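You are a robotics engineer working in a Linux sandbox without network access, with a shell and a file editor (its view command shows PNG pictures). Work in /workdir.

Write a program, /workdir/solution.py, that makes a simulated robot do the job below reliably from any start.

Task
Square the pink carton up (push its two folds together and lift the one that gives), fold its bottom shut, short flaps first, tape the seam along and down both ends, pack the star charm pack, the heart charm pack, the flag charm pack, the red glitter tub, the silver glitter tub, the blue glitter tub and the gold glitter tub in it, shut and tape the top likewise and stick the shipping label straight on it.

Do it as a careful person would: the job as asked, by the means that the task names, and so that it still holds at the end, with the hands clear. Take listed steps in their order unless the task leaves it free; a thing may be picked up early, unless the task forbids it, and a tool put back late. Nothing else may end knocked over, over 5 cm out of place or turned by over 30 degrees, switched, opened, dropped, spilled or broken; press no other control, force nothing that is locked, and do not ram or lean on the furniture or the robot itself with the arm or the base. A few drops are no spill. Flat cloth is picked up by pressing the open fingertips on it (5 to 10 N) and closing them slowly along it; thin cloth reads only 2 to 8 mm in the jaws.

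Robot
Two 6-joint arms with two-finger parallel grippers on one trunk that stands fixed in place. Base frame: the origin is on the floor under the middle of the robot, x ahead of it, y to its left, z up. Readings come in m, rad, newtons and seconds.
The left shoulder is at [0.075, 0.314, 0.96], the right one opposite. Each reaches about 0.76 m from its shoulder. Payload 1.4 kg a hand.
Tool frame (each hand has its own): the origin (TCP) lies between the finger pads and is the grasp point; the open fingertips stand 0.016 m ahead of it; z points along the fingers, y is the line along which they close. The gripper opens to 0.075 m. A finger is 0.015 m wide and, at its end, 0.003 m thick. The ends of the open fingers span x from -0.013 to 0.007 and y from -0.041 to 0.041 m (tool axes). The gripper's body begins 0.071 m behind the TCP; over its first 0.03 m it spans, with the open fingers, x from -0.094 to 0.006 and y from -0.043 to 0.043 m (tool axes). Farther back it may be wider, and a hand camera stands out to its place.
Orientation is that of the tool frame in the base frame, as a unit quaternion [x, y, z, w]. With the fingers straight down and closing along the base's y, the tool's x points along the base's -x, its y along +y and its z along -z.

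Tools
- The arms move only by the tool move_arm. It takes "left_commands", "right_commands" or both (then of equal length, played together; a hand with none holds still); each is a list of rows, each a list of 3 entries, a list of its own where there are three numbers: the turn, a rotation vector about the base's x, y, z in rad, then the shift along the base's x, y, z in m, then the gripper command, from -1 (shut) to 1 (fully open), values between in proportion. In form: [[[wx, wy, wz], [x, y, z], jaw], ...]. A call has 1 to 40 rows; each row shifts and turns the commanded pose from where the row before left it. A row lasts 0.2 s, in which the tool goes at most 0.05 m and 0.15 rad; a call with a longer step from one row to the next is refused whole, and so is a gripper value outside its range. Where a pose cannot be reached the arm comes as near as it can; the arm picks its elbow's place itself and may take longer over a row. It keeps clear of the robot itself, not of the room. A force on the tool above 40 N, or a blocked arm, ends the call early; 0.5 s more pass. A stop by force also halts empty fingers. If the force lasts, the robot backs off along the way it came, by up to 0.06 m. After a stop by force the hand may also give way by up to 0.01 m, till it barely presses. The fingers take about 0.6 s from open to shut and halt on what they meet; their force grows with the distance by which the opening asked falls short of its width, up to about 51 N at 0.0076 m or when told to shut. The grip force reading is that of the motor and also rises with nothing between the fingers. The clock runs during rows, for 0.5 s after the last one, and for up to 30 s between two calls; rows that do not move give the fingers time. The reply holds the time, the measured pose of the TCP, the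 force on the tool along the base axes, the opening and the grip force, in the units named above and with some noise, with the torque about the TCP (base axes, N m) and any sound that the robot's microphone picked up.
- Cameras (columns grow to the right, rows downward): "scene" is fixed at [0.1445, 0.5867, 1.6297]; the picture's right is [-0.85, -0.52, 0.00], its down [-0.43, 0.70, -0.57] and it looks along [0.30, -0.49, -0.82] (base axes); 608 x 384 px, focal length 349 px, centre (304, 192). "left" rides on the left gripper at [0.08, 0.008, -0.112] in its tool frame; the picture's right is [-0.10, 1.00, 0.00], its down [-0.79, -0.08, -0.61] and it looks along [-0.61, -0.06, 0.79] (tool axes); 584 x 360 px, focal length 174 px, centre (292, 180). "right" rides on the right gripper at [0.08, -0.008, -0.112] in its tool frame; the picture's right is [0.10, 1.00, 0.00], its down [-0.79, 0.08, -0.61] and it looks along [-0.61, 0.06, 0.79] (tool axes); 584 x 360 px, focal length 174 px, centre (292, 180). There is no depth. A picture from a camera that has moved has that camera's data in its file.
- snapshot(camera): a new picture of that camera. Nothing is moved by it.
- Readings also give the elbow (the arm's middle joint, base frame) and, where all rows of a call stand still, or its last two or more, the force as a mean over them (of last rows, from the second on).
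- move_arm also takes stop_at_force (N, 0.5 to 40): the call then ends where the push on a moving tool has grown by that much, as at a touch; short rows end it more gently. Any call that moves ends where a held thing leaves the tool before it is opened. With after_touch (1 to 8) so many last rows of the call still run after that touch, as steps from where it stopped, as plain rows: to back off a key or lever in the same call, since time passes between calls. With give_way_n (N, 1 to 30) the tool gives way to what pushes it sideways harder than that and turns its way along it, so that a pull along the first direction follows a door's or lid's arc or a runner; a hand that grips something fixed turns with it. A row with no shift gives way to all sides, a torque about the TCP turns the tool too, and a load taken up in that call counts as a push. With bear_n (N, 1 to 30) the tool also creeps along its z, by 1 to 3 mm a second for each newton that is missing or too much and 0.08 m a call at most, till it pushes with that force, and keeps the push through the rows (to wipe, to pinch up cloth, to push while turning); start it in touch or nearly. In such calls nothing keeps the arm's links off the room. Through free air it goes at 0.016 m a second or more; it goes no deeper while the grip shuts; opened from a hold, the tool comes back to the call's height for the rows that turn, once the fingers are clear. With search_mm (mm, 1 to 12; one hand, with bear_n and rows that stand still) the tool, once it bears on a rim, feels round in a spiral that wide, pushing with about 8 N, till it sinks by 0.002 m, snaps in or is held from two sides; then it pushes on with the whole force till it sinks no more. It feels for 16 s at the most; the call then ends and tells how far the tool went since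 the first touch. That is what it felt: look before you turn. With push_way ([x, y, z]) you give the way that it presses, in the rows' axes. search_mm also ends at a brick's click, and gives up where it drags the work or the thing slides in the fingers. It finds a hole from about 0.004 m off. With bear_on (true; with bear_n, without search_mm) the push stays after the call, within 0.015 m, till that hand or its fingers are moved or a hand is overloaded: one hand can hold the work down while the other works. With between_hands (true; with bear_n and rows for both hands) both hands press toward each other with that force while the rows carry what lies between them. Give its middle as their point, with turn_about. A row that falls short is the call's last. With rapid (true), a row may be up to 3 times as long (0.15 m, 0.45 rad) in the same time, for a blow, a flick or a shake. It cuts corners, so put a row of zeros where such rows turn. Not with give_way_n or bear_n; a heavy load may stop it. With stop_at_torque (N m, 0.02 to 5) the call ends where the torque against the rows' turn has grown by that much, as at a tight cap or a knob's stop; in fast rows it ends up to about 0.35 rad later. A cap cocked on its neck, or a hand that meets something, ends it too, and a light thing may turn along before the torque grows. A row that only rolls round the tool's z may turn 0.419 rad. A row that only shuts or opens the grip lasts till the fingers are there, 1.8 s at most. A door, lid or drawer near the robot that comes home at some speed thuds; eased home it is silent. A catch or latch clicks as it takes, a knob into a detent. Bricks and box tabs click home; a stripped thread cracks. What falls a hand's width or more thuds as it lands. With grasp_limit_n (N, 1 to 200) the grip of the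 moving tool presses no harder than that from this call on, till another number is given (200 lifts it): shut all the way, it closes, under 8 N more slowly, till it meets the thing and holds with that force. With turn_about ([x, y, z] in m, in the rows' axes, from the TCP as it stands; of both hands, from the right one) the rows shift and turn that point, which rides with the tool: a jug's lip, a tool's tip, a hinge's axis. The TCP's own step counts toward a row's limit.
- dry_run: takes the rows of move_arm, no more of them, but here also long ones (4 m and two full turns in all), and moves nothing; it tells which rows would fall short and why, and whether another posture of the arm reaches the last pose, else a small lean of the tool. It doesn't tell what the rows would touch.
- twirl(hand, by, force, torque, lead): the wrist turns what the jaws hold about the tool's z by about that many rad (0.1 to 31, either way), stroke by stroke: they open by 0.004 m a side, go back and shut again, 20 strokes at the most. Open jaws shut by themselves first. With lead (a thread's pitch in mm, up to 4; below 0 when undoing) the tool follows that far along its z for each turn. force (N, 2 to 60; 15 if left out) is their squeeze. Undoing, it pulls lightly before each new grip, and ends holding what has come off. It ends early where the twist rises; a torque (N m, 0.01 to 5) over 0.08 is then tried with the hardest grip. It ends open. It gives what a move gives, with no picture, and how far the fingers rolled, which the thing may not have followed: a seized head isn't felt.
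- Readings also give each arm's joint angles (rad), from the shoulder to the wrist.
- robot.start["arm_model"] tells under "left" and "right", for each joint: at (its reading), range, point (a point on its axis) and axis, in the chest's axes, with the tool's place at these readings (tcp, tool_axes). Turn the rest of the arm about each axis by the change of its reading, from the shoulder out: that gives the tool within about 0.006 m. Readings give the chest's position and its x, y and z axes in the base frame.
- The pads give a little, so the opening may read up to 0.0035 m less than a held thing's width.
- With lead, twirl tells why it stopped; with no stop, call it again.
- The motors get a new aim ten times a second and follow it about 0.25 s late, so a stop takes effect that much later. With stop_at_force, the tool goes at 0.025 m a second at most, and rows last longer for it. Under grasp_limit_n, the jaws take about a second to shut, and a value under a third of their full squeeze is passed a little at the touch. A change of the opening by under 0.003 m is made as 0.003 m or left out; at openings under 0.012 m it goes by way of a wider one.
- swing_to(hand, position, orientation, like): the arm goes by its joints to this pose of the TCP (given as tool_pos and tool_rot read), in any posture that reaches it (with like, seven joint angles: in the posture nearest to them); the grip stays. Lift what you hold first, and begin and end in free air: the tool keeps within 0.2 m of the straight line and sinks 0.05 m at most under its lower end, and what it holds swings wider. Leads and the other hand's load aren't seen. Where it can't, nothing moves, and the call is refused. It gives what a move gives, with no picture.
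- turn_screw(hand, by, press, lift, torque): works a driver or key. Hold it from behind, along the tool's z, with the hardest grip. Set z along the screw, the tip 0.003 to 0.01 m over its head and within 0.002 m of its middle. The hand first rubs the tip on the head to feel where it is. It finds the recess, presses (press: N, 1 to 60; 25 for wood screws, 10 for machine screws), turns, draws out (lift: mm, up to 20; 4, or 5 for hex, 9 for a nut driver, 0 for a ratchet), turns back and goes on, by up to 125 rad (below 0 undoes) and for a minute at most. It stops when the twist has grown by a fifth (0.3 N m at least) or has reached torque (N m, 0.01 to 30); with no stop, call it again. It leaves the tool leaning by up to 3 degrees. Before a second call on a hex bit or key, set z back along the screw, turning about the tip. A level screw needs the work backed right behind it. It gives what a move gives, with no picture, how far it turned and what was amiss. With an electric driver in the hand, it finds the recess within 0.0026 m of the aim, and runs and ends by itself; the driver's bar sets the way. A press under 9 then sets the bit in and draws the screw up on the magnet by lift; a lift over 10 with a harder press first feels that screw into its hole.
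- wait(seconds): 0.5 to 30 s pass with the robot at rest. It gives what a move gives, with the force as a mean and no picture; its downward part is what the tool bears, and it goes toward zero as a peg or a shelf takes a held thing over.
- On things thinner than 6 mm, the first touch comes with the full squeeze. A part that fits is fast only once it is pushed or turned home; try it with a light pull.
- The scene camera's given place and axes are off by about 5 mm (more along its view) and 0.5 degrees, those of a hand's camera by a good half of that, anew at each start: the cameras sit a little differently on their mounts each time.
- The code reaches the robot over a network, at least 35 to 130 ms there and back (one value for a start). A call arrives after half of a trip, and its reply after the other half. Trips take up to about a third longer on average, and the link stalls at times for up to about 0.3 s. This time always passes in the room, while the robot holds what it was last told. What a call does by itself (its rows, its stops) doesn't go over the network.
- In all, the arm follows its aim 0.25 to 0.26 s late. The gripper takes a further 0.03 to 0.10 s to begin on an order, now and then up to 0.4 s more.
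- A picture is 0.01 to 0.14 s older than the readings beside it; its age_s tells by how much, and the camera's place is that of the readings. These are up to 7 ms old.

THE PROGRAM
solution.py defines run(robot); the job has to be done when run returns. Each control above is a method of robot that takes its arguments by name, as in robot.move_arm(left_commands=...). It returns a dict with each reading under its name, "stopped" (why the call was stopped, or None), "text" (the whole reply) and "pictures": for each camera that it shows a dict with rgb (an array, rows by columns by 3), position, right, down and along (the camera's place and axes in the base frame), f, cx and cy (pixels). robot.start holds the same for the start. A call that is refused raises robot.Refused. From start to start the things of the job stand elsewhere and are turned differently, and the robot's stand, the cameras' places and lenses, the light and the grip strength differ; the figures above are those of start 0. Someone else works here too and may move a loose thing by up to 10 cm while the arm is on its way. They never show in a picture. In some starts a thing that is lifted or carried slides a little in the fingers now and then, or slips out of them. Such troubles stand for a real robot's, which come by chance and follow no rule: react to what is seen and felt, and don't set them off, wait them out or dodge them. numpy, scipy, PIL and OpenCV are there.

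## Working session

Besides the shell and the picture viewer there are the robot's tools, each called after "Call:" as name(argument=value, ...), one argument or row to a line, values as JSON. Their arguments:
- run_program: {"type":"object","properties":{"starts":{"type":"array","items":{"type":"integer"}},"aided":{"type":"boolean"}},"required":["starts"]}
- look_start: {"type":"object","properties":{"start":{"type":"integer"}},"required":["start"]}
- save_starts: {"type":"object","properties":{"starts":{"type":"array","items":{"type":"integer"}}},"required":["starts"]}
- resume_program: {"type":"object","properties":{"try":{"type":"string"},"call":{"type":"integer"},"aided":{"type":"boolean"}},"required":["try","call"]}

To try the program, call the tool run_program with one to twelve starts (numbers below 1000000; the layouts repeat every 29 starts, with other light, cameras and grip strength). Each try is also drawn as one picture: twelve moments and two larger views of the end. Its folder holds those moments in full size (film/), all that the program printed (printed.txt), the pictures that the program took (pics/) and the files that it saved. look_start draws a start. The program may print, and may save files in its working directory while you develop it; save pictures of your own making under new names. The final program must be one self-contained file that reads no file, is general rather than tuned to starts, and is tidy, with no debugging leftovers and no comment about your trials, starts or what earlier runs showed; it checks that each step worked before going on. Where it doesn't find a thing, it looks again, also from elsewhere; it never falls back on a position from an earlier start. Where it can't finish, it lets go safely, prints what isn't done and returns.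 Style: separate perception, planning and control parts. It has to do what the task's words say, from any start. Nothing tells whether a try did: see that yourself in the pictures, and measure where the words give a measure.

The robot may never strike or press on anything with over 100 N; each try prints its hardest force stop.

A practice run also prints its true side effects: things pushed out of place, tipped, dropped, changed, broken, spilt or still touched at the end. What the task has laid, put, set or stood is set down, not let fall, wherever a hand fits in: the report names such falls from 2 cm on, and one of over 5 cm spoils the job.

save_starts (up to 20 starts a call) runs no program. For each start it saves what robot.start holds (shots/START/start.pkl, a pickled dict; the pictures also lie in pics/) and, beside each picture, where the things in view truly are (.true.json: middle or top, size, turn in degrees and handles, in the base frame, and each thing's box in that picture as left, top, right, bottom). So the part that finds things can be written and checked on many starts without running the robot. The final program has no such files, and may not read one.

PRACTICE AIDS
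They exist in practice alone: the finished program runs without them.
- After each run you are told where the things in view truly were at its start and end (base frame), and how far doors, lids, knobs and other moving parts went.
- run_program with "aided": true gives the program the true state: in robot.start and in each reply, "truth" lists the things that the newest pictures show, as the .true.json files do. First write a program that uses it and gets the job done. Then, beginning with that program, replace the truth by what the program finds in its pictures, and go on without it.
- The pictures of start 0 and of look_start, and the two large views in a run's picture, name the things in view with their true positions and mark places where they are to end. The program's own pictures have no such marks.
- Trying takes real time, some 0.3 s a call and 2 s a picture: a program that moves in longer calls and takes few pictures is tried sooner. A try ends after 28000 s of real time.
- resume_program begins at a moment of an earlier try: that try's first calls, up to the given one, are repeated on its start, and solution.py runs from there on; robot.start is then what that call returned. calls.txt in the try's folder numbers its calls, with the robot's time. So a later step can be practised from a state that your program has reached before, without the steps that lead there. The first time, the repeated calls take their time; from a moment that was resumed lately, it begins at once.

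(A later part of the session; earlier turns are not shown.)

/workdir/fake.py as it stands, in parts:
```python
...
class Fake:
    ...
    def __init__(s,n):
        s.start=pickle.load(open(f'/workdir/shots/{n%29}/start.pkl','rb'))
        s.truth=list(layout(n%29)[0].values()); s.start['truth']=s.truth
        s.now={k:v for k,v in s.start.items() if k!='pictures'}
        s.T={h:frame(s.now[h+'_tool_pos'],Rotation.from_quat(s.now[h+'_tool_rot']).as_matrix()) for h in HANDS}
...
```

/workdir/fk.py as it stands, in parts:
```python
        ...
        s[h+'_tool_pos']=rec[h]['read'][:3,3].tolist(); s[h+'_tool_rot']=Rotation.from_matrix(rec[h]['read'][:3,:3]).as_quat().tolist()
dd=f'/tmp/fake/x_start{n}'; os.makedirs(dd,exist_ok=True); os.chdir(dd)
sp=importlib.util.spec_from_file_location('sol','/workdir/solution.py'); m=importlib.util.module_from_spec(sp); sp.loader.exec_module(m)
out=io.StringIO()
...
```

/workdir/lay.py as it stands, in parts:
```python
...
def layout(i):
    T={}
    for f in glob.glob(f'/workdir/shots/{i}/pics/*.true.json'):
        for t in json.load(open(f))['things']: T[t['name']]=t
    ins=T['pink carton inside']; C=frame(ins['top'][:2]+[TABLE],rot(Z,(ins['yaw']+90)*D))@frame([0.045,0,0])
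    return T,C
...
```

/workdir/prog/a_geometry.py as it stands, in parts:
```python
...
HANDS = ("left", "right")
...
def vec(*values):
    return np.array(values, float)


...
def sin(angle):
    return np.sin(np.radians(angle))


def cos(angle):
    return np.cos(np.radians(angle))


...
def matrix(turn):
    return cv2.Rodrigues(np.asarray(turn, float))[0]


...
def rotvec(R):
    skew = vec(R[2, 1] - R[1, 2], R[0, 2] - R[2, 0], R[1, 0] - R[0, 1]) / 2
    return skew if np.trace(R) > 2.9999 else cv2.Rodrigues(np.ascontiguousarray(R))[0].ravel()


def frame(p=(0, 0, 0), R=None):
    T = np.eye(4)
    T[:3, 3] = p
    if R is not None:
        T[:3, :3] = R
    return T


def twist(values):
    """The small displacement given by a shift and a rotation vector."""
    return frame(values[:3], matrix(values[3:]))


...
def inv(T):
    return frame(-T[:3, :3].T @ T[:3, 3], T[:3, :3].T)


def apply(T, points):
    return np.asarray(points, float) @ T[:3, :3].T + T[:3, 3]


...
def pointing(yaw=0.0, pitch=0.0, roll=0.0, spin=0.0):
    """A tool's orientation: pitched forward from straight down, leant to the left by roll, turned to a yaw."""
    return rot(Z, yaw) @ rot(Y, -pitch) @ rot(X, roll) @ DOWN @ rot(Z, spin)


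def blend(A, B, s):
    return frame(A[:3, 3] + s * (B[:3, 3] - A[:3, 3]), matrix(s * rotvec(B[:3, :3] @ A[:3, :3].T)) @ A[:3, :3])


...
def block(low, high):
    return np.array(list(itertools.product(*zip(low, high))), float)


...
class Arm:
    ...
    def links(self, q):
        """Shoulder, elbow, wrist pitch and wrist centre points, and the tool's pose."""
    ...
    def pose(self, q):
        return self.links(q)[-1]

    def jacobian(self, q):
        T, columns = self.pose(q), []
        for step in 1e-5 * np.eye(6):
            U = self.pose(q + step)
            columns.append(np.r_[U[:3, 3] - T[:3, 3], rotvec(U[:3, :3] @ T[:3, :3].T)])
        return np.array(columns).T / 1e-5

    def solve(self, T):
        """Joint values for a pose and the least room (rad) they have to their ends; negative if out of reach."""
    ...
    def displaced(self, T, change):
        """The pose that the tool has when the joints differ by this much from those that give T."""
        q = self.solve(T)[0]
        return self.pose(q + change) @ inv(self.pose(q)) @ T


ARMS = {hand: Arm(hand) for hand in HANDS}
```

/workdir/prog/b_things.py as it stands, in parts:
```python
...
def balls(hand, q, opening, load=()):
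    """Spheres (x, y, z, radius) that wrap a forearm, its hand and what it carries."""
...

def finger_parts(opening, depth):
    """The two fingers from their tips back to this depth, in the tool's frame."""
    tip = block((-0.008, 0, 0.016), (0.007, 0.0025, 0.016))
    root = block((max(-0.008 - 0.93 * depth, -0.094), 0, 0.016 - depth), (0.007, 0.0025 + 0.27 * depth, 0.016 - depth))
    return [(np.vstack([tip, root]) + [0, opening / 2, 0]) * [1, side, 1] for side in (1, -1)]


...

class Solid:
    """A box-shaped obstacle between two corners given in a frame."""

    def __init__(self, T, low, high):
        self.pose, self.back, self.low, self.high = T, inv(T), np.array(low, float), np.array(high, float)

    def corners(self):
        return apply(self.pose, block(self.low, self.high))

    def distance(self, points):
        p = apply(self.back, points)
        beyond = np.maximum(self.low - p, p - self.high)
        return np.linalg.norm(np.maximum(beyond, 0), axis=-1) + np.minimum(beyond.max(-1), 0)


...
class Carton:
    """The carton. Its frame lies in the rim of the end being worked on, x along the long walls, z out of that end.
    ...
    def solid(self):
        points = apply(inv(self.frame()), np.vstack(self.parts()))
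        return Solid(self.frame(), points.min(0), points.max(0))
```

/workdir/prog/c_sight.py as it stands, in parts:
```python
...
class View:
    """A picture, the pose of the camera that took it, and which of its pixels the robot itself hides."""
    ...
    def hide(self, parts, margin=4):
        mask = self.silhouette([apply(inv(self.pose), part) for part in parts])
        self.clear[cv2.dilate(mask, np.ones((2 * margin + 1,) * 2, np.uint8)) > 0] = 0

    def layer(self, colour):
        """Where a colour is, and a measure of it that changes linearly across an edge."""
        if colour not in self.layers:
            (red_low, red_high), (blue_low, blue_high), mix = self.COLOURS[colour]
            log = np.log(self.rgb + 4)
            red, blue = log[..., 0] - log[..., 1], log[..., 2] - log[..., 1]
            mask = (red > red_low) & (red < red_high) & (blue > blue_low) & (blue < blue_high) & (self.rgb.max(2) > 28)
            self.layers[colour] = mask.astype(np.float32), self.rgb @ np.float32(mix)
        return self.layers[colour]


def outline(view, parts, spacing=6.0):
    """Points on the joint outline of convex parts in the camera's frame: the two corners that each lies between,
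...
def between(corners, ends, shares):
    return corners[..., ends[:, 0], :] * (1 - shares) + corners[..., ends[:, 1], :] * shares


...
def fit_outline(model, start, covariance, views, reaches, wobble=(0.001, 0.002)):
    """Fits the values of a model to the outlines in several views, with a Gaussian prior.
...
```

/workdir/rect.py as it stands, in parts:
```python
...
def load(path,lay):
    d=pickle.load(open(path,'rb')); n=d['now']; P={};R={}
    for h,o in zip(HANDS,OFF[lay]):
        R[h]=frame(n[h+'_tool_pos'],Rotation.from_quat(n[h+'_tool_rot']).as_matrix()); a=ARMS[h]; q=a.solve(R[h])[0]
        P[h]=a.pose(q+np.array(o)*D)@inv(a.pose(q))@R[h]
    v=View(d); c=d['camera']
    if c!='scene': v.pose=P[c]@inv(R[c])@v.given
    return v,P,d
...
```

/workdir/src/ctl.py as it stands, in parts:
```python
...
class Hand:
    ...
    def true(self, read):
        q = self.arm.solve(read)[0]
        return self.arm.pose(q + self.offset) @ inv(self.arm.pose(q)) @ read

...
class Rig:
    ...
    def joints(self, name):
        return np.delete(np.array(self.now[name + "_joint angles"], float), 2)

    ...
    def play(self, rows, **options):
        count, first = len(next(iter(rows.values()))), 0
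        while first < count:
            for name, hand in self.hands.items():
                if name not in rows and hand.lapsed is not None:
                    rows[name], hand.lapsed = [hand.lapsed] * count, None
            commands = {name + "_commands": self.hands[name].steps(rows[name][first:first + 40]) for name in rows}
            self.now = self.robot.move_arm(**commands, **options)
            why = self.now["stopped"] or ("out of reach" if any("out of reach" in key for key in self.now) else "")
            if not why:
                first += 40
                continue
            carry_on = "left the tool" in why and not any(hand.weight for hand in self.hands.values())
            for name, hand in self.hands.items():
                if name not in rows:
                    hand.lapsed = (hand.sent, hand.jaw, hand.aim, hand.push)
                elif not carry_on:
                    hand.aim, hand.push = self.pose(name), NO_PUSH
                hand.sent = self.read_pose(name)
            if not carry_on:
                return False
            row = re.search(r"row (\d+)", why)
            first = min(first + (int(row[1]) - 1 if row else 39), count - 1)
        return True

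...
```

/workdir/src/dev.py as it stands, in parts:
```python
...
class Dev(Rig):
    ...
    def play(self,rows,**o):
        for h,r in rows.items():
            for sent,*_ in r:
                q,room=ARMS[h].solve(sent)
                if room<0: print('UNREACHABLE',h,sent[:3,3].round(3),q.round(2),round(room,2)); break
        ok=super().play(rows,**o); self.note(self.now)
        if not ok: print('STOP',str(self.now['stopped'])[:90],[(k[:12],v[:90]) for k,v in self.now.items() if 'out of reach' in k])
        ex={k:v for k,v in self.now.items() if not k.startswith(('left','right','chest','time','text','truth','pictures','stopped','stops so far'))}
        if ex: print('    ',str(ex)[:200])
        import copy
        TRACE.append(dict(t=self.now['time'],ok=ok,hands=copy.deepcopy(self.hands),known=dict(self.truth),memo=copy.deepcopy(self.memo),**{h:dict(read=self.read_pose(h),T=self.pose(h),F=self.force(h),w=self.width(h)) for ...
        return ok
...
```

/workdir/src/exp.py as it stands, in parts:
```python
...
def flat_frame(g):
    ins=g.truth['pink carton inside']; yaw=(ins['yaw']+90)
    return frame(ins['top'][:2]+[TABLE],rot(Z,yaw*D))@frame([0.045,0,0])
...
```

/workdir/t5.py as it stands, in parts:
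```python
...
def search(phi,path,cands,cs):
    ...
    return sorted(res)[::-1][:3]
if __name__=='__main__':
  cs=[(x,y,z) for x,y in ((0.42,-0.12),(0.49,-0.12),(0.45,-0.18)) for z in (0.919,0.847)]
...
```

View /workdir/v/a.png

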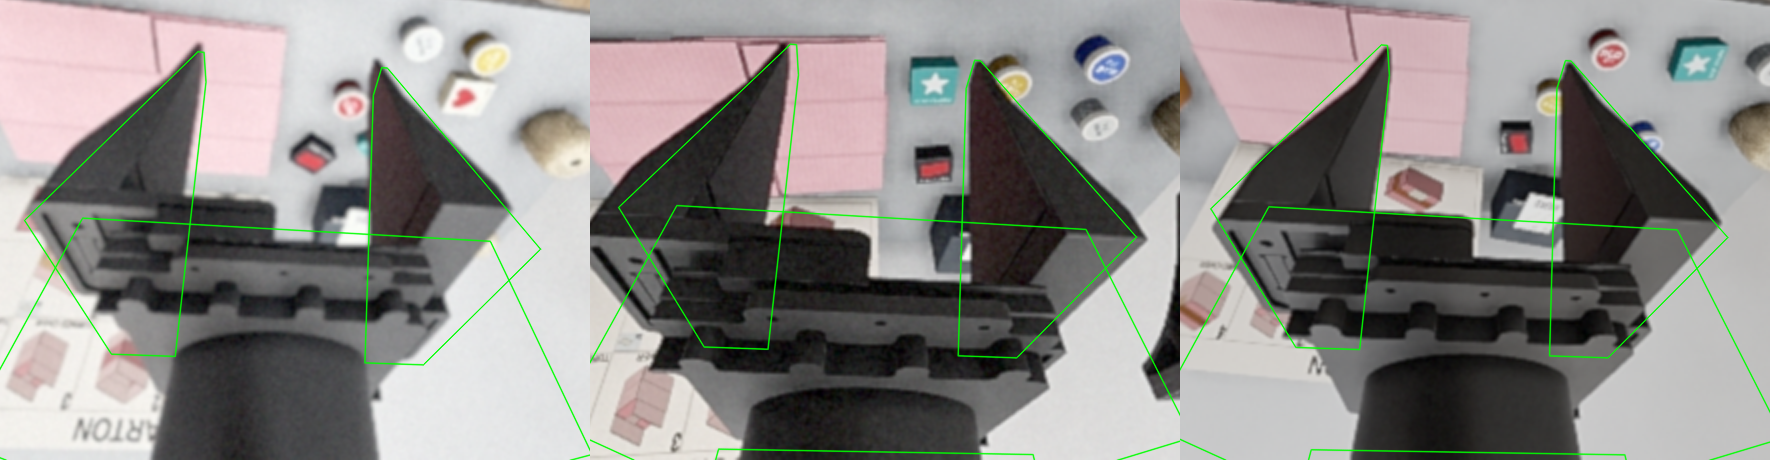

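```bash
cd /workdir; python3 - <<'E'
s=open('prog/c_sight.py').read()
s=s.replace('''        if colour not in self.layers:
''','''        if colour == "black":
            light = self.rgb.mean(2)
            return np.float32(light < 0.45 * np.percentile(light[::4, ::4], 80)), -light
        if colour not in self.layers:
''')
open('prog/c_sight.py','w').write(s)
E
cat > t8.py <<'E'
import sys,pickle; sys.path.insert(0,'/workdir/prog')
from c_sight import *
from scipy.spatial.transform import Rotation
from PIL import Image
np.set_printoptions(precision=2,suppress=True,linewidth=200)
def fingers(g,w=0.075):
    xh,t0,t1,t2,yin,x1=g
    ring=lambda d,t,x: block((max(-0.008-0.93*d,-0.094),0,0.016-d),(x,t,0.016-d))
    P=[np.vstack([ring(0,t0,xh),ring(0.025,t1,x1)]),np.vstack([ring(0.025,t1,x1),ring(0.062,t2,x1)])]
    return [(p+[0,w/2+yin,0])*[1,s,1] for s in (1,-1) for p in P]
V=[]
for i in range(29):
    s=pickle.load(open(f'shots/{i}/start.pkl','rb'))
    for h in HANDS:
        v=View(h,s['pictures'][h]); T=frame(s[h+'_tool_pos'],Rotation.from_quat(s[h+'_tool_rot']).as_matrix()); v.M=inv(T)@v.given; v.clear[205:]=0; V.append(v)
g=vec(0.007,0.0025,0.009,0.02,0,0.007); S=np.r_[[0.004]*3,[0.004]*3]
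for it in range(3):
    H=np.zeros((6,6)); b=np.zeros(6); out=[]
    for v in V:
        sg=np.r_[S,[0.003]*6]
        f=fit_outline(lambda x:({'black':fingers(x[6:])},[v.M@twist(x[:6])]),np.r_[np.zeros(6),g],np.diag(sg**2),[v],(14,7,3,2),(1e-5,1e-5))
        if f.count>20:
            I=np.linalg.inv(f.covariance[6:,6:]); H+=I-np.eye(6)/0.003**2; b+=I@(f.values[6:]-g)
        out.append([*f.values[:6]*1e3,f.agreement,f.count])
    g=g+np.linalg.solve(H+np.eye(6)/0.003**2,b); out=np.array(out); print(g*1e3,out.mean(0),out.std(0))
out=[]
for v in V:
    f=fit_outline(lambda x:({'black':fingers(g)},[v.M@twist(x)]),np.zeros(6),np.diag(S**2),[v],(14,7,3,2),(1e-5,1e-5)); out.append([*f.values*1e3,f.agreement,f.count])
print(np.array(out)[[12,13,20,21]],np.sqrt(np.diag(f.covariance))*1e3); print(np.percentile(out,[0,10,50,90,100],axis=0))
E
time python3 t8.py
```

```text
[ 3.98  2.32  6.96 22.24  0.61  3.54] [ 0.12 -0.1   0.17  0.25  0.07  0.1   0.92 37.66] [1.69 1.51 0.45 0.19 0.41 0.88 0.06 3.49]
[ 3.52  2.34  7.14 22.47  0.6   2.9 ] [ 0.12  1.4   0.45 -0.1   0.04  0.05  0.92 38.88] [1.67 1.61 0.45 0.22 0.43 1.01 0.06 3.17]
[ 3.44  2.36  7.19 22.51  0.59  2.8 ] [ 0.12  1.63  0.5  -0.14  0.05  0.07  0.91 38.97] [1.67 1.63 0.45 0.23 0.43 1.06 0.06 3.04]
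[[-1.76  0.3   4.13  0.76  0.26  1.7   0.86 37.  ]
 [ 3.48 -2.11  0.08  0.25  0.82  0.73  0.89 33.  ]
 [-1.74 -0.33  2.43  0.07 -0.59 -1.08  0.72 29.  ]
 [-1.8   2.24 -5.72  0.17 -0.06  0.41  0.98 40.  ]] [0.61 0.54 0.71 3.71 3.83 3.02]
[[-3.94 -2.26 -8.15 -1.65 -1.62 -4.45  0.72 29.  ]
 [-1.89 -0.86 -3.75 -0.79 -0.56 -1.25  0.82 34.  ]
 [ 0.41  1.65  0.88 -0.12  0.16  0.21  0.93 40.  ]
 [ 1.96  3.94  3.85  0.39  0.54  1.27  0.98 43.  ]
 [ 4.2   7.05  8.15  0.8   0.97  2.88  1.   45.  ]]
real	0m7.165s
user	0m6.939s
sys	0m0.337s
```

```bash
cd /workdir; python3 - <<'E'
s=open('prog/b_things.py').read()
a=s.index('def finger_parts'); b=s.index('class Solid')
s=s[:a]+'''def finger_parts(opening):
    """The two fingers as a camera sees them, each in two convex pieces, in the tool's frame."""
    def section(depth, thickness):
        return block((-0.008 - 0.93 * depth, 0.0006, 0.016 - depth), (0.004, thickness, 0.016 - depth))[::2]

    tip, middle, root = section(0, 0.003), section(0.025, 0.0077), section(0.062, 0.023)
    return [(np.vstack(ends) + Y * opening / 2) * [1, side, 1] for side in (1, -1) for ends in ((tip, middle), (middle, root))]


def hand_parts(opening):
    roots = [block((-0.07, opening / 2, -0.072), (0.0, opening / 2 + 0.024, -0.046)) * [1, side, 1] for side in (1, -1)]
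    body = [block((-0.094, -0.05, -0.095), (-0.004, 0.05, -0.062)), block((-0.075, -0.03, -0.15), (-0.01, 0.03, -0.09))]
    return finger_parts(opening) + roots + body


'''+s[b:]
open('prog/b_things.py','w').write(s)
E
cat > t9.py <<'E'
import sys,pickle,json,glob; sys.path.insert(0,'/workdir/prog')
from c_sight import *
from scipy.spatial.transform import Rotation
np.set_printoptions(precision=2,suppress=True,linewidth=200)
def truth(i):
    return {t['name']:t for f in glob.glob(f'/workdir/shots/{i}/pics/*.true.json') for t in json.load(open(f))['things']}
def flat(i):
    T=truth(i); ins=T['pink carton inside']; yaw=ins['yaw']
    return Carton(tuple(np.array(ins['top'][:2])+0.045*vec(cos(yaw+90),sin(yaw+90))),yaw,88,False)
if __name__=='__main__':
  rng=np.random.default_rng(0); s=pickle.load(open('shots/0/start.pkl','rb'))
  boxes=[flat(i) for i in (0,7,14,18,20,25)]
  for h in HANDS:
    arm=ARMS[h]; v=View(h,s['pictures'][h]); M=inv(frame(s[h+'_tool_pos'],Rotation.from_quat(s[h+'_tool_rot']).as_matrix()))@v.given
    v.pose=M; v.hide(hand_parts(0.075),8)
    C=[]
    while len(C)<260:
        R=pointing(rng.uniform(-90,0) if h=='left' else rng.uniform(-40,50),rng.uniform(-10,75),rng.uniform(-45,45),rng.uniform(-100,100))
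        p=vec(rng.uniform(0.28,0.55),rng.uniform(-0.3,0.1) if h=='left' else rng.uniform(-0.5,-0.05),rng.uniform(0.86,1.08))
        T=frame(p,R); q,room=arm.solve(T); B=balls(h,q,0.075)
        if room<0.3 or (B[:,2]-B[:,3]).min()<0.85 or (B[:,0]+B[:,3]).max()>0.57 or np.hypot(*(arm.links(q)[3]-arm.base)[:2])<0.24 or (B[:11,0]-B[:11,3]).min()<0.2: continue
        cams=np.array([arm.pose(q+d[:6])@M@twist(d[6:]) for d in np.vstack([np.zeros(12),1e-5*np.eye(12)])]); Hs=[];n=[]
        for b in boxes:
            parts=b.parts(); ends,sh,nr=outline(v,[apply(inv(cams[0]),p_) for p_ in parts]); n.append(len(ends))
            if len(ends)<25: break
            P=between((np.vstack(parts)-cams[:,None,:3,3])@cams[:,:3,:3],ends,sh); p0=P[0]
            pull=np.column_stack([nr,-(nr*p0[:,:2]).sum(1)/p0[:,2]])*v.f/p0[:,2:]
            Jb=np.column_stack([pull@cams[0][:3,:3].T[:,:2],(pull*(np.cross(Z,apply(cams[0],p0)-[*b.place,0])@cams[0][:3,:3])).sum(1)])
            J=np.hstack([((P[1:]-p0)*pull).sum(2).T/1e-5,Jb,-pull,np.cross(pull,p0)]); H=J.T@J/1.0
            Hs.append(H[:-6,:-6]-H[:-6,-6:]@np.linalg.solve(H[-6:,-6:]+np.diag(np.repeat([0.001,0.003],3)**-2.),H[-6:,:-6]))
        else: C.append((q,T,np.array(Hs),min(n)))
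    W=[]
    while len(W)<40:
        R=pointing(rng.uniform(-80,-20),rng.uniform(15,50),rng.uniform(-20,20),rng.uniform(-50,50)) if h=='left' else pointing(rng.uniform(-20,30),rng.uniform(-10,55),rng.uniform(-35,35),rng.uniform(-90,90))
        q,room=arm.solve(frame(vec(rng.uniform(.35,.55),rng.uniform(-0.2,0.1) if h=='left' else rng.uniform(-.35,-.05),rng.uniform(.76,.95)),R))
        if room>0.2: W.append(arm.jacobian(q)[:3])
    Q=np.mean([J.T@J for J in W],0)
    H0=np.diag(np.r_[[0.035]*6,[0.0008]*3,[0.004]*3,0.002,0.002,0.005]**-2.)
    cost=lambda H: np.sqrt(np.mean([np.trace(Q@np.linalg.inv(x)[:6,:6]) for x in H]))
    pick=[]
    for k in range(7):
        pick.append(min(range(len(C)),key=lambda j:cost(H0+sum(C[m][2] for m in pick+[j])) if j not in pick else 9))
    for _ in range(2):
        for k in range(7): pick[k]=min(range(len(C)),key=lambda j:cost(H0+sum(C[m][2] for m in pick[:k]+pick[k+1:]+[j])) if j not in pick[:k]+pick[k+1:] else 9)
    print(h,cost(H0+sum(C[m][2] for m in pick))*1e3)
    order=min(itertools.permutations(pick),key=lambda o:sum(abs(C[a][0]-C[b][0]).max() for a,b in zip(o,o[1:])))
    for m in order: print(tuple(map(float,C[m][0].round(2))),',  #',C[m][1][:3,3],C[m][1][:3,2],C[m][3])
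E
time python3 t9.py
```

```text
left 1.8607842344556986
(1.14, 1.27, 0.67, 0.06, 2.15, -0.92) ,  # [ 0.46 -0.27  0.9 ] [ 0.81 -0.46 -0.35] 46
(1.03, 0.69, 0.9, 1.17, 2.18, 0.06) ,  # [ 0.38 -0.06  1.01] [ 0.65  0.04 -0.76] 77
(0.5, 0.13, 2.58, -0.6, 1.26, 1.69) ,  # [0.37 0.03 0.91] [ 0.56 -0.66 -0.49] 44
(1.02, 0.94, 1.03, 0.26, 1.57, 1.59) ,  # [ 0.37 -0.3   0.93] [ 0.41 -0.67 -0.61] 89
(0.14, 0.72, 1.28, 1.02, 0.6, 0.34) ,  # [0.45 0.1  0.95] [-0.05 -0.83 -0.56] 63
(0.38, -0.25, 2.28, 0.17, 0.86, -0.66) ,  # [0.36 0.09 1.01] [ 0.33 -0.83 -0.44] 55
(0.72, -0.03, 2.58, -0.67, 1.26, -1.58) ,  # [0.38 0.01 0.98] [ 0.48 -0.83 -0.29] 53
right 1.8350381908607305
(0.6, 0.0, 2.57, -0.64, 1.84, 1.56) ,  # [ 0.42 -0.06  0.96] [ 0.89  0.29 -0.34] 50
(0.86, 0.36, 1.88, 0.77, 2.56, 1.1) ,  # [ 0.38 -0.11  0.9 ] [ 0.68 -0.49 -0.54] 61
(-0.12, 0.66, 1.41, 1.22, 1.03, 0.39) ,  # [ 0.42 -0.24  0.9 ] [-0.07  0.53 -0.85] 93
(-0.91, 0.63, 1.66, 0.93, 0.44, -0.46) ,  # [ 0.39 -0.49  0.9 ] [ 0.69  0.59 -0.42] 41
(-0.66, 0.07, 2.07, 0.48, 1.0, -0.82) ,  # [ 0.39 -0.47  0.93] [ 0.66  0.17 -0.73] 77
(-0.32, 0.02, 2.58, -0.75, 1.69, -1.56) ,  # [ 0.45 -0.49  0.98] [ 0.87 -0.41 -0.28] 30
(1.06, 0.61, 1.61, 0.93, 2.56, -0.74) ,  # [ 0.38 -0.05  0.94] [ 0.73 -0.41 -0.55] 82
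real	0m12.078s
user	0m11.897s
sys	0m0.147s
```

```bash
cd /workdir; cat > prog/e_routes.py <<'E'
from d_finders import *

# ---------------------------------------------------------------------------------------------------------------------
# Planning: ways through free air
# ---------------------------------------------------------------------------------------------------------------------

FURNITURE = [Solid(frame(), (0.1, -1.5, 0.0), (1.5, 1.5, TABLE)), Solid(frame(), (-0.5, -0.5, 0.0), (0.165, 0.5, 0.89))]
ROW_SHIFT, ROW_TURN = 0.041, 0.123


def clearance(own, solids, other=None):
    """The least room between spheres and the solids or another set of spheres."""
    least = min((solid.distance(own[:, :3]) - own[:, 3]).min() for solid in solids)
    if other is not None:
        apart = np.linalg.norm(own[:, None, :3] - other[:, :3], axis=2) - own[:, 3:] - other[:, 3]
        least = min(least, apart.min())
    return least


def route(hand, start, goal, solids, opening, load=(), other=None, margin=0.03):
    """Poses that lead from start to goal by the joints, with the arm raised as much as the obstacles ask for,
    and how much of the wanted room is missing on the way."""
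    arm = ARMS[hand]
    a, b = arm.solve(start)[0], arm.solve(goal)[0]

    def free(q):
        return clearance(balls(hand, q, opening, load), solids, other)

    s = np.linspace(0, 1, 33)
    first, last = min(margin, free(a) - 0.002), min(margin, free(b) - 0.002)
    wanted = np.minimum(np.interp(s, [0.05, 0.2], [first, margin]), np.interp(s, [0.8, 0.95], [margin, last]))
    missing, way = np.inf, None
    for rise, delay in [(0, 0)] + list(itertools.product((0.07, 0.14, 0.22, 0.32, 0.45, 0.6), (0, 0.2))):
        along = np.clip((s - delay) / (1 - 2 * delay), 0, 1)
        path = a + np.outer(along * along * (3 - 2 * along) if delay else along, b - a)
        path[:, 1] -= rise * np.sin(np.pi * s).clip(0) ** 0.7
        short = max(room - free(q) for room, q in zip(wanted, path))
        if short < missing - 0.002:
            missing, way = short, path
        if missing <= 0:
            break
    poses = [arm.pose(q) for q in way]
    length = np.cumsum([0] + [max(shift / ROW_SHIFT, turn / ROW_TURN) for shift, turn in map(gap, poses, poses[1:])])
    marks = np.linspace(0, length[-1], int(np.ceil(length[-1])) + 1)[1:-1]
    return [arm.pose(vec(*(np.interp(mark, length, joint) for joint in way.T))) for mark in marks] + [goal], missing


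def eye(target, distance, R):
    """The pose in which a hand's camera sees a point from a distance, clear of its own fingers."""
    return frame(np.asarray(target) - R @ (vec(0.08, 0, -0.112) + distance * vec(-sin(12), 0, cos(12))), R)
E
cat > prog/g_rig.py <<'E'
from f_poses import *
from scipy.spatial.transform import Rotation

# ---------------------------------------------------------------------------------------------------------------------
# Control: the two soft arms, moved by true poses and by the forces they are to exert
# ---------------------------------------------------------------------------------------------------------------------

NO_PUSH = np.zeros(3)
OPEN, SHUT = 1.0, -1.0


class Trouble(Exception):
    """A step did not work."""


def jaw_for(opening):
    return float(np.clip(opening / 0.0375 - 1, -1, 1))


class Hand:
    """What one hand is told to do: its true pose (aim), its jaw and its push; `sent` is the pose the robot holds."""

    def __init__(self, name, pose, opening):
        self.arm = ARMS[name]
        self.offset, self.trim = np.zeros(6), np.zeros(6)
        self.aim, self.sent, self.jaw, self.push = pose, pose, jaw_for(opening), NO_PUSH
        self.lapsed, self.adrift = None, True
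        self.carry()

    def carry(self, load=(), weight=0.0, balance=TIP, point=TIP):
        """Declares the spheres round a load, its weight, its centre of mass and the point that pushes."""
        self.load, self.weight, self.balance, self.point = load, weight, balance, point

    def command(self, T, push):
        """The pose to send so that the soft, offset joints come to T while bearing the load and the push."""
        change = self.trim - self.offset
        if self.weight or push.any():
            R = T[:3, :3]
            torque = np.cross(R @ self.point, push) + np.cross(R @ self.balance, self.weight * Z)
            wrench = np.r_[push + self.weight * Z, torque]
            change = change + self.arm.jacobian(self.arm.solve(T)[0]).T @ wrench / Arm.STIFFNESS
        return self.arm.displaced(T, change)

    def steps(self, rows):
        """The rows of move_arm that lead through the given absolute rows."""
        steps, self.lapsed = [], None
        for sent, self.jaw, self.aim, self.push in rows:
            distance, angle = gap(self.sent, sent)
            sent = blend(self.sent, sent, 1 / max(1, distance / 0.0499, angle / 0.1499))
            steps.append([rotvec(sent[:3, :3] @ self.sent[:3, :3].T).tolist(),
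                          (sent[:3, 3] - self.sent[:3, 3]).tolist(), float(self.jaw)])
            self.sent = sent
        return steps

    def states(self, legs):
        """The (pose, jaw, push) after each leg; a leg is a pose, a jaw value, a push or a tuple of these."""
        states = [(self.aim, self.jaw, self.push)]
        for leg in legs if isinstance(legs, list) else [legs]:
            parts = {np.ndim(part): part for part in (leg if isinstance(leg, tuple) else [leg])}
            pose, jaw, push = states[-1]
            states.append((parts.get(2, pose), parts.get(0, jaw), parts.get(1, NO_PUSH if 2 in parts else push)))
        return states


class Rig:
    """Moves the arms and takes pictures."""

    def __init__(self, robot):
        self.robot, self.now, self.heard = robot, robot.start, ""
        self.hands = {name: Hand(name, self.read_pose(name), self.opening(name)) for name in HANDS}

    def read_pose(self, name):
        return frame(self.now[name + "_tool_pos"], Rotation.from_quat(self.now[name + "_tool_rot"]).as_matrix())

    def pose(self, name):
        return ARMS[name].displaced(self.read_pose(name), self.hands[name].offset)

    def aim(self, name):
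        return self.hands[name].aim

    def lag(self, name):
        return self.pose(name)[:3, 3] - self.aim(name)[:3, 3]

    def opening(self, name):
        return self.now[name + "_width"]

    def spheres(self, name):
        return balls(name, ARMS[name].solve(self.aim(name))[0], self.opening(name), self.hands[name].load)

    def set_offset(self, name, offset):
        hand = self.hands[name]
        hand.aim, hand.offset = hand.arm.displaced(hand.aim, offset - hand.offset), offset

    def rows(self, plans, speed, turn):
        """Rows (sent pose, jaw, aim, push) for plans with equally many legs, which the hands run in step."""
        rows = {name: [] for name in plans}
        sent = {name: self.hands[name].sent for name in plans}
        for index in range(1, len(next(iter(plans.values())))):
            count, extra = 1, {}
            for name, states in plans.items():
                hand, (A, _, a), (B, _, b) = self.hands[name], states[index - 1], states[index]
                extra[name] = inv(hand.command(A, a)) @ sent[name]
                fine = [sent[name]] + [hand.command(blend(A, B, s), a + s * (b - a)) for s in (1 / 3, 2 / 3, 1)]
                distance, angle = 3 * np.max(list(map(gap, fine, fine[1:])), 0)
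                count = max(count, distance / 0.046, angle / 0.138, *(vec(*gap(A, B)) / vec(speed, turn) / 0.2))
            count = int(np.ceil(count - 1e-6))
            for name, states in plans.items():
                (A, _, a), (B, jaw, b) = states[index - 1], states[index]
                for s in np.arange(1, count + 1) / count:
                    T, push = blend(A, B, s), a + s * (b - a)
                    sent[name] = self.hands[name].command(T, push) @ blend(extra[name], np.eye(4), s)
                    rows[name].append((sent[name], jaw, T, push))
        return rows

    def move(self, legs, speed=0.23, turn=0.69, hold=0):
        """Runs the legs given for each hand, then `hold` rows at rest; raises Trouble if the robot ends them early."""
        plans = {name: self.hands[name].states(legs[name]) for name in legs}
        if len({len(states) for states in plans.values()}) == 1:
            rows = self.rows(plans, speed, turn)
        else:
            rows = {name: self.rows({name: states}, speed, turn)[name] for name, states in plans.items()}
        count = max(map(len, rows.values())) + hold
        self.play({name: own + own[-1:] * (count - len(own)) for name, own in rows.items()}, count)

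    def play(self, rows, count):
        first = 0
        while first < count:
            for name, hand in self.hands.items():
                if name not in rows and hand.lapsed is not None:
                    rows[name] = [hand.lapsed] * count
            commands = {name + "_commands": self.hands[name].steps(rows[name][first:first + 40]) for name in rows}
            self.now = self.robot.move_arm(**commands)
            self.heard += " " + str(self.now.get("heard", ""))
            why = self.now["stopped"] or next((key for key in self.now if "out of reach" in key), "")
            if not why:
                first += 40
                continue
            harmless = "left the tool" in why and not any(len(hand.load) for hand in self.hands.values())
            for name, hand in self.hands.items():
                if name not in rows:
                    hand.lapsed = (hand.sent, hand.jaw, hand.aim, hand.push)
                elif not harmless:
                    hand.aim, hand.push, hand.trim = self.pose(name), NO_PUSH, np.zeros(6)
                hand.sent, hand.adrift = self.read_pose(name), True
            if not harmless:
                raise Trouble("the arm was stopped: " + why)
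            row = re.search(r"row (\d+)", why)
            first = min(first + (int(row[1]) - 1 if row else 39), count - 1)

    def correct(self, *names, gain=0.8):
        """Leans the next commands against what the joints lag behind, up to a bounded effort."""
        for name in names:
            hand = self.hands[name]
            lag = hand.arm.solve(hand.aim)[0] - hand.arm.solve(self.pose(name))[0]
            hand.trim = np.clip(hand.trim + gain * lag, -Arm.EFFORT / Arm.STIFFNESS, Arm.EFFORT / Arm.STIFFNESS)

    def relax(self, *names):
        for name in names or HANDS:
            self.hands[name].trim = np.zeros(6)

    def track(self, legs, **pace):
        """Moves and then corrects the lag, so that a path of such moves is held under load."""
        self.move(legs, **pace)
        self.correct(*legs)

    def anchor(self, name):
        """In free air, makes the pose that the robot holds known again after a stop."""
        hand = self.hands[name]
        if hand.adrift:
            sent = hand.command(hand.aim, NO_PUSH)
            try:
                self.now = self.robot.swing_to(hand=name, position=sent[:3, 3].tolist(),
                                               orientation=Rotation.from_matrix(sent[:3, :3]).as_quat().tolist())
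            except self.robot.Refused:
                return
            hand.sent, hand.lapsed, hand.adrift = sent, None, bool(self.now["stopped"])

    def travel(self, goals, solids, jaw=None):
        """Takes one or both hands to poses in free air, round the solids and each other."""
        self.relax(*goals)
        legs = {}
        for name, goal in goals.items():
            hand, other = self.hands[name], OTHER[name]
            if hand.arm.solve(goal)[1] < 0:
                raise Trouble(f"the {name} hand can't reach where it has to go")
            opening = self.opening(name) if jaw is None else (jaw + 1) * 0.0375
            obstacle = self.spheres(other) if other not in goals else None
            legs[name], _ = route(name, hand.aim, goal, solids, opening, hand.load, obstacle)
            if jaw is not None:
                legs[name][0] = (legs[name][0], jaw)
        self.move(legs, hold=1)
        for name in goals:
            self.anchor(name)

    def snapshot(self, camera):
        return self.robot.snapshot(camera=camera)["pictures"][camera]
E
echo "from c_sight import *" > prog/d_finders.py; echo "from e_routes import *" > prog/f_poses.py
cat > solution.py <<'E'
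import sys,pickle; sys.path.insert(0,'/workdir/prog')
from g_rig import *
SURVEY={'left':[(0.72,-0.03,2.58,-0.67,1.26,-1.58),(0.38,-0.25,2.28,0.17,0.86,-0.66),(0.14,0.72,1.28,1.02,0.6,0.34),(1.02,0.94,1.03,0.26,1.57,1.59),(0.5,0.13,2.58,-0.6,1.26,1.69),(1.03,0.69,0.9,1.17,2.18,0.06),(1.14,1.27,0.67,0.06,2.15,-0.92)],
'right':[(-0.32,0.02,2.58,-0.75,1.69,-1.56),(-0.66,0.07,2.07,0.48,1.0,-0.82),(-0.91,0.63,1.66,0.93,0.44,-0.46),(-0.12,0.66,1.41,1.22,1.03,0.39),(1.06,0.61,1.61,0.93,2.56,-0.74),(0.86,0.36,1.88,0.77,2.56,1.1),(0.6,0.0,2.57,-0.64,1.84,1.56)]}
PARK={h:frame((0.3,0.42*SIDE[h],0.98),pointing(0,20)) for h in HANDS}
def run(robot):
    r=Rig(robot); S=FURNITURE+[Solid(frame(),(0.2,-1,0),(1,1,0.83)),Solid(frame(),(0.6,-0.6,0),(1,0.1,1.05))]; data=[]
    def shot(c,tag):
        s=robot.snapshot(camera=c); data.append(dict(camera=c,tag=tag,picture=s['pictures'][c],truth=s.get('truth'),now={k:v for k,v in r.now.items() if k not in('pictures','truth','text')}))
    def go(g):
        try: r.travel(g,S,OPEN)
        except Trouble as e: print(e,[v for k,v in r.now.items() if 'reach' in k])
    go(PARK); shot('scene','park')
    for h in HANDS:
        shot(h,'park')
        for q in SURVEY[h]:
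            go({h:ARMS[h].pose(vec(*q))}); shot(h,'calib')
        for T in ([eye((0.5,0.0,TABLE),0.34,pointing(-40,22)),eye((0.5,0.17,TABLE),0.34,pointing(-15,18))] if h=='left' else [eye((0.5,-0.55,TABLE),0.34,pointing(-25,22))]):
            go({h:T}); shot(h,'top')
        go({h:PARK[h]})
    pickle.dump(data,open('data.pkl','wb')); print(r.now['time'])
E
cat > fake2.py <<'E'
"""kinematic dry run: python3 fake2.py START"""
import sys,os,pickle,importlib.util
sys.path.insert(0,'/workdir/prog')
from g_rig import *
class Fake:
    class Refused(Exception): pass
    def __init__(s,n):
        s.start=pickle.load(open(f'/workdir/shots/{n%29}/start.pkl','rb'))
        s.now={k:v for k,v in s.start.items() if k!='pictures'}
        s.T={h:frame(s.now[h+'_tool_pos'],Rotation.from_quat(s.now[h+'_tool_rot']).as_matrix()) for h in HANDS}
    def put(s,h):
        q,room=ARMS[h].solve(s.T[h])
        if room<0.03: print('UNREACHABLE',h,s.T[h][:3,3].round(3),q.round(2),round(room,2))
        s.now[h+'_tool_pos']=s.T[h][:3,3].tolist(); s.now[h+'_tool_rot']=Rotation.from_matrix(s.T[h][:3,:3]).as_quat().tolist()
        s.now[h+'_joint angles']=np.insert(q,2,0).tolist()
    def move_arm(s,**k):
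        n=0
        for h in HANDS:
            rows=k.get(h+'_commands') or []; n=max(n,len(rows))
            for w,d,j in rows:
                assert np.linalg.norm(d)<=0.05 and np.linalg.norm(w)<=0.15,(w,d)
                s.T[h]=frame(s.T[h][:3,3]+d,matrix(w)@s.T[h][:3,:3]); s.now[h+'_width']=(j+1)*0.0375; s.put(h)
        s.now['time']+=0.2*n+0.6; s.now['stopped']=None
        return dict(s.now)
    def swing_to(s,hand,position,orientation): s.T[hand]=frame(position,Rotation.from_quat(orientation).as_matrix()); s.put(hand); return dict(s.now)
    def wait(s,seconds): s.now['time']+=seconds; return dict(s.now)
    def snapshot(s,camera): return dict(pictures=s.start['pictures'])
if __name__=='__main__':
  for n in map(int,sys.argv[1:]):
    d=f'/tmp/fake/x_start{n}'; os.makedirs(d,exist_ok=True); os.chdir(d)
    sp=importlib.util.spec_from_file_location('sol','/workdir/solution.py'); m=importlib.util.module_from_spec(sp); sp.loader.exec_module(m)
    m.run(Fake(n))
E
time python3 fake2.py 0 7
```

```text
64.0
63.4
real	0m1.512s
user	0m1.558s
sys	0m0.061s
```

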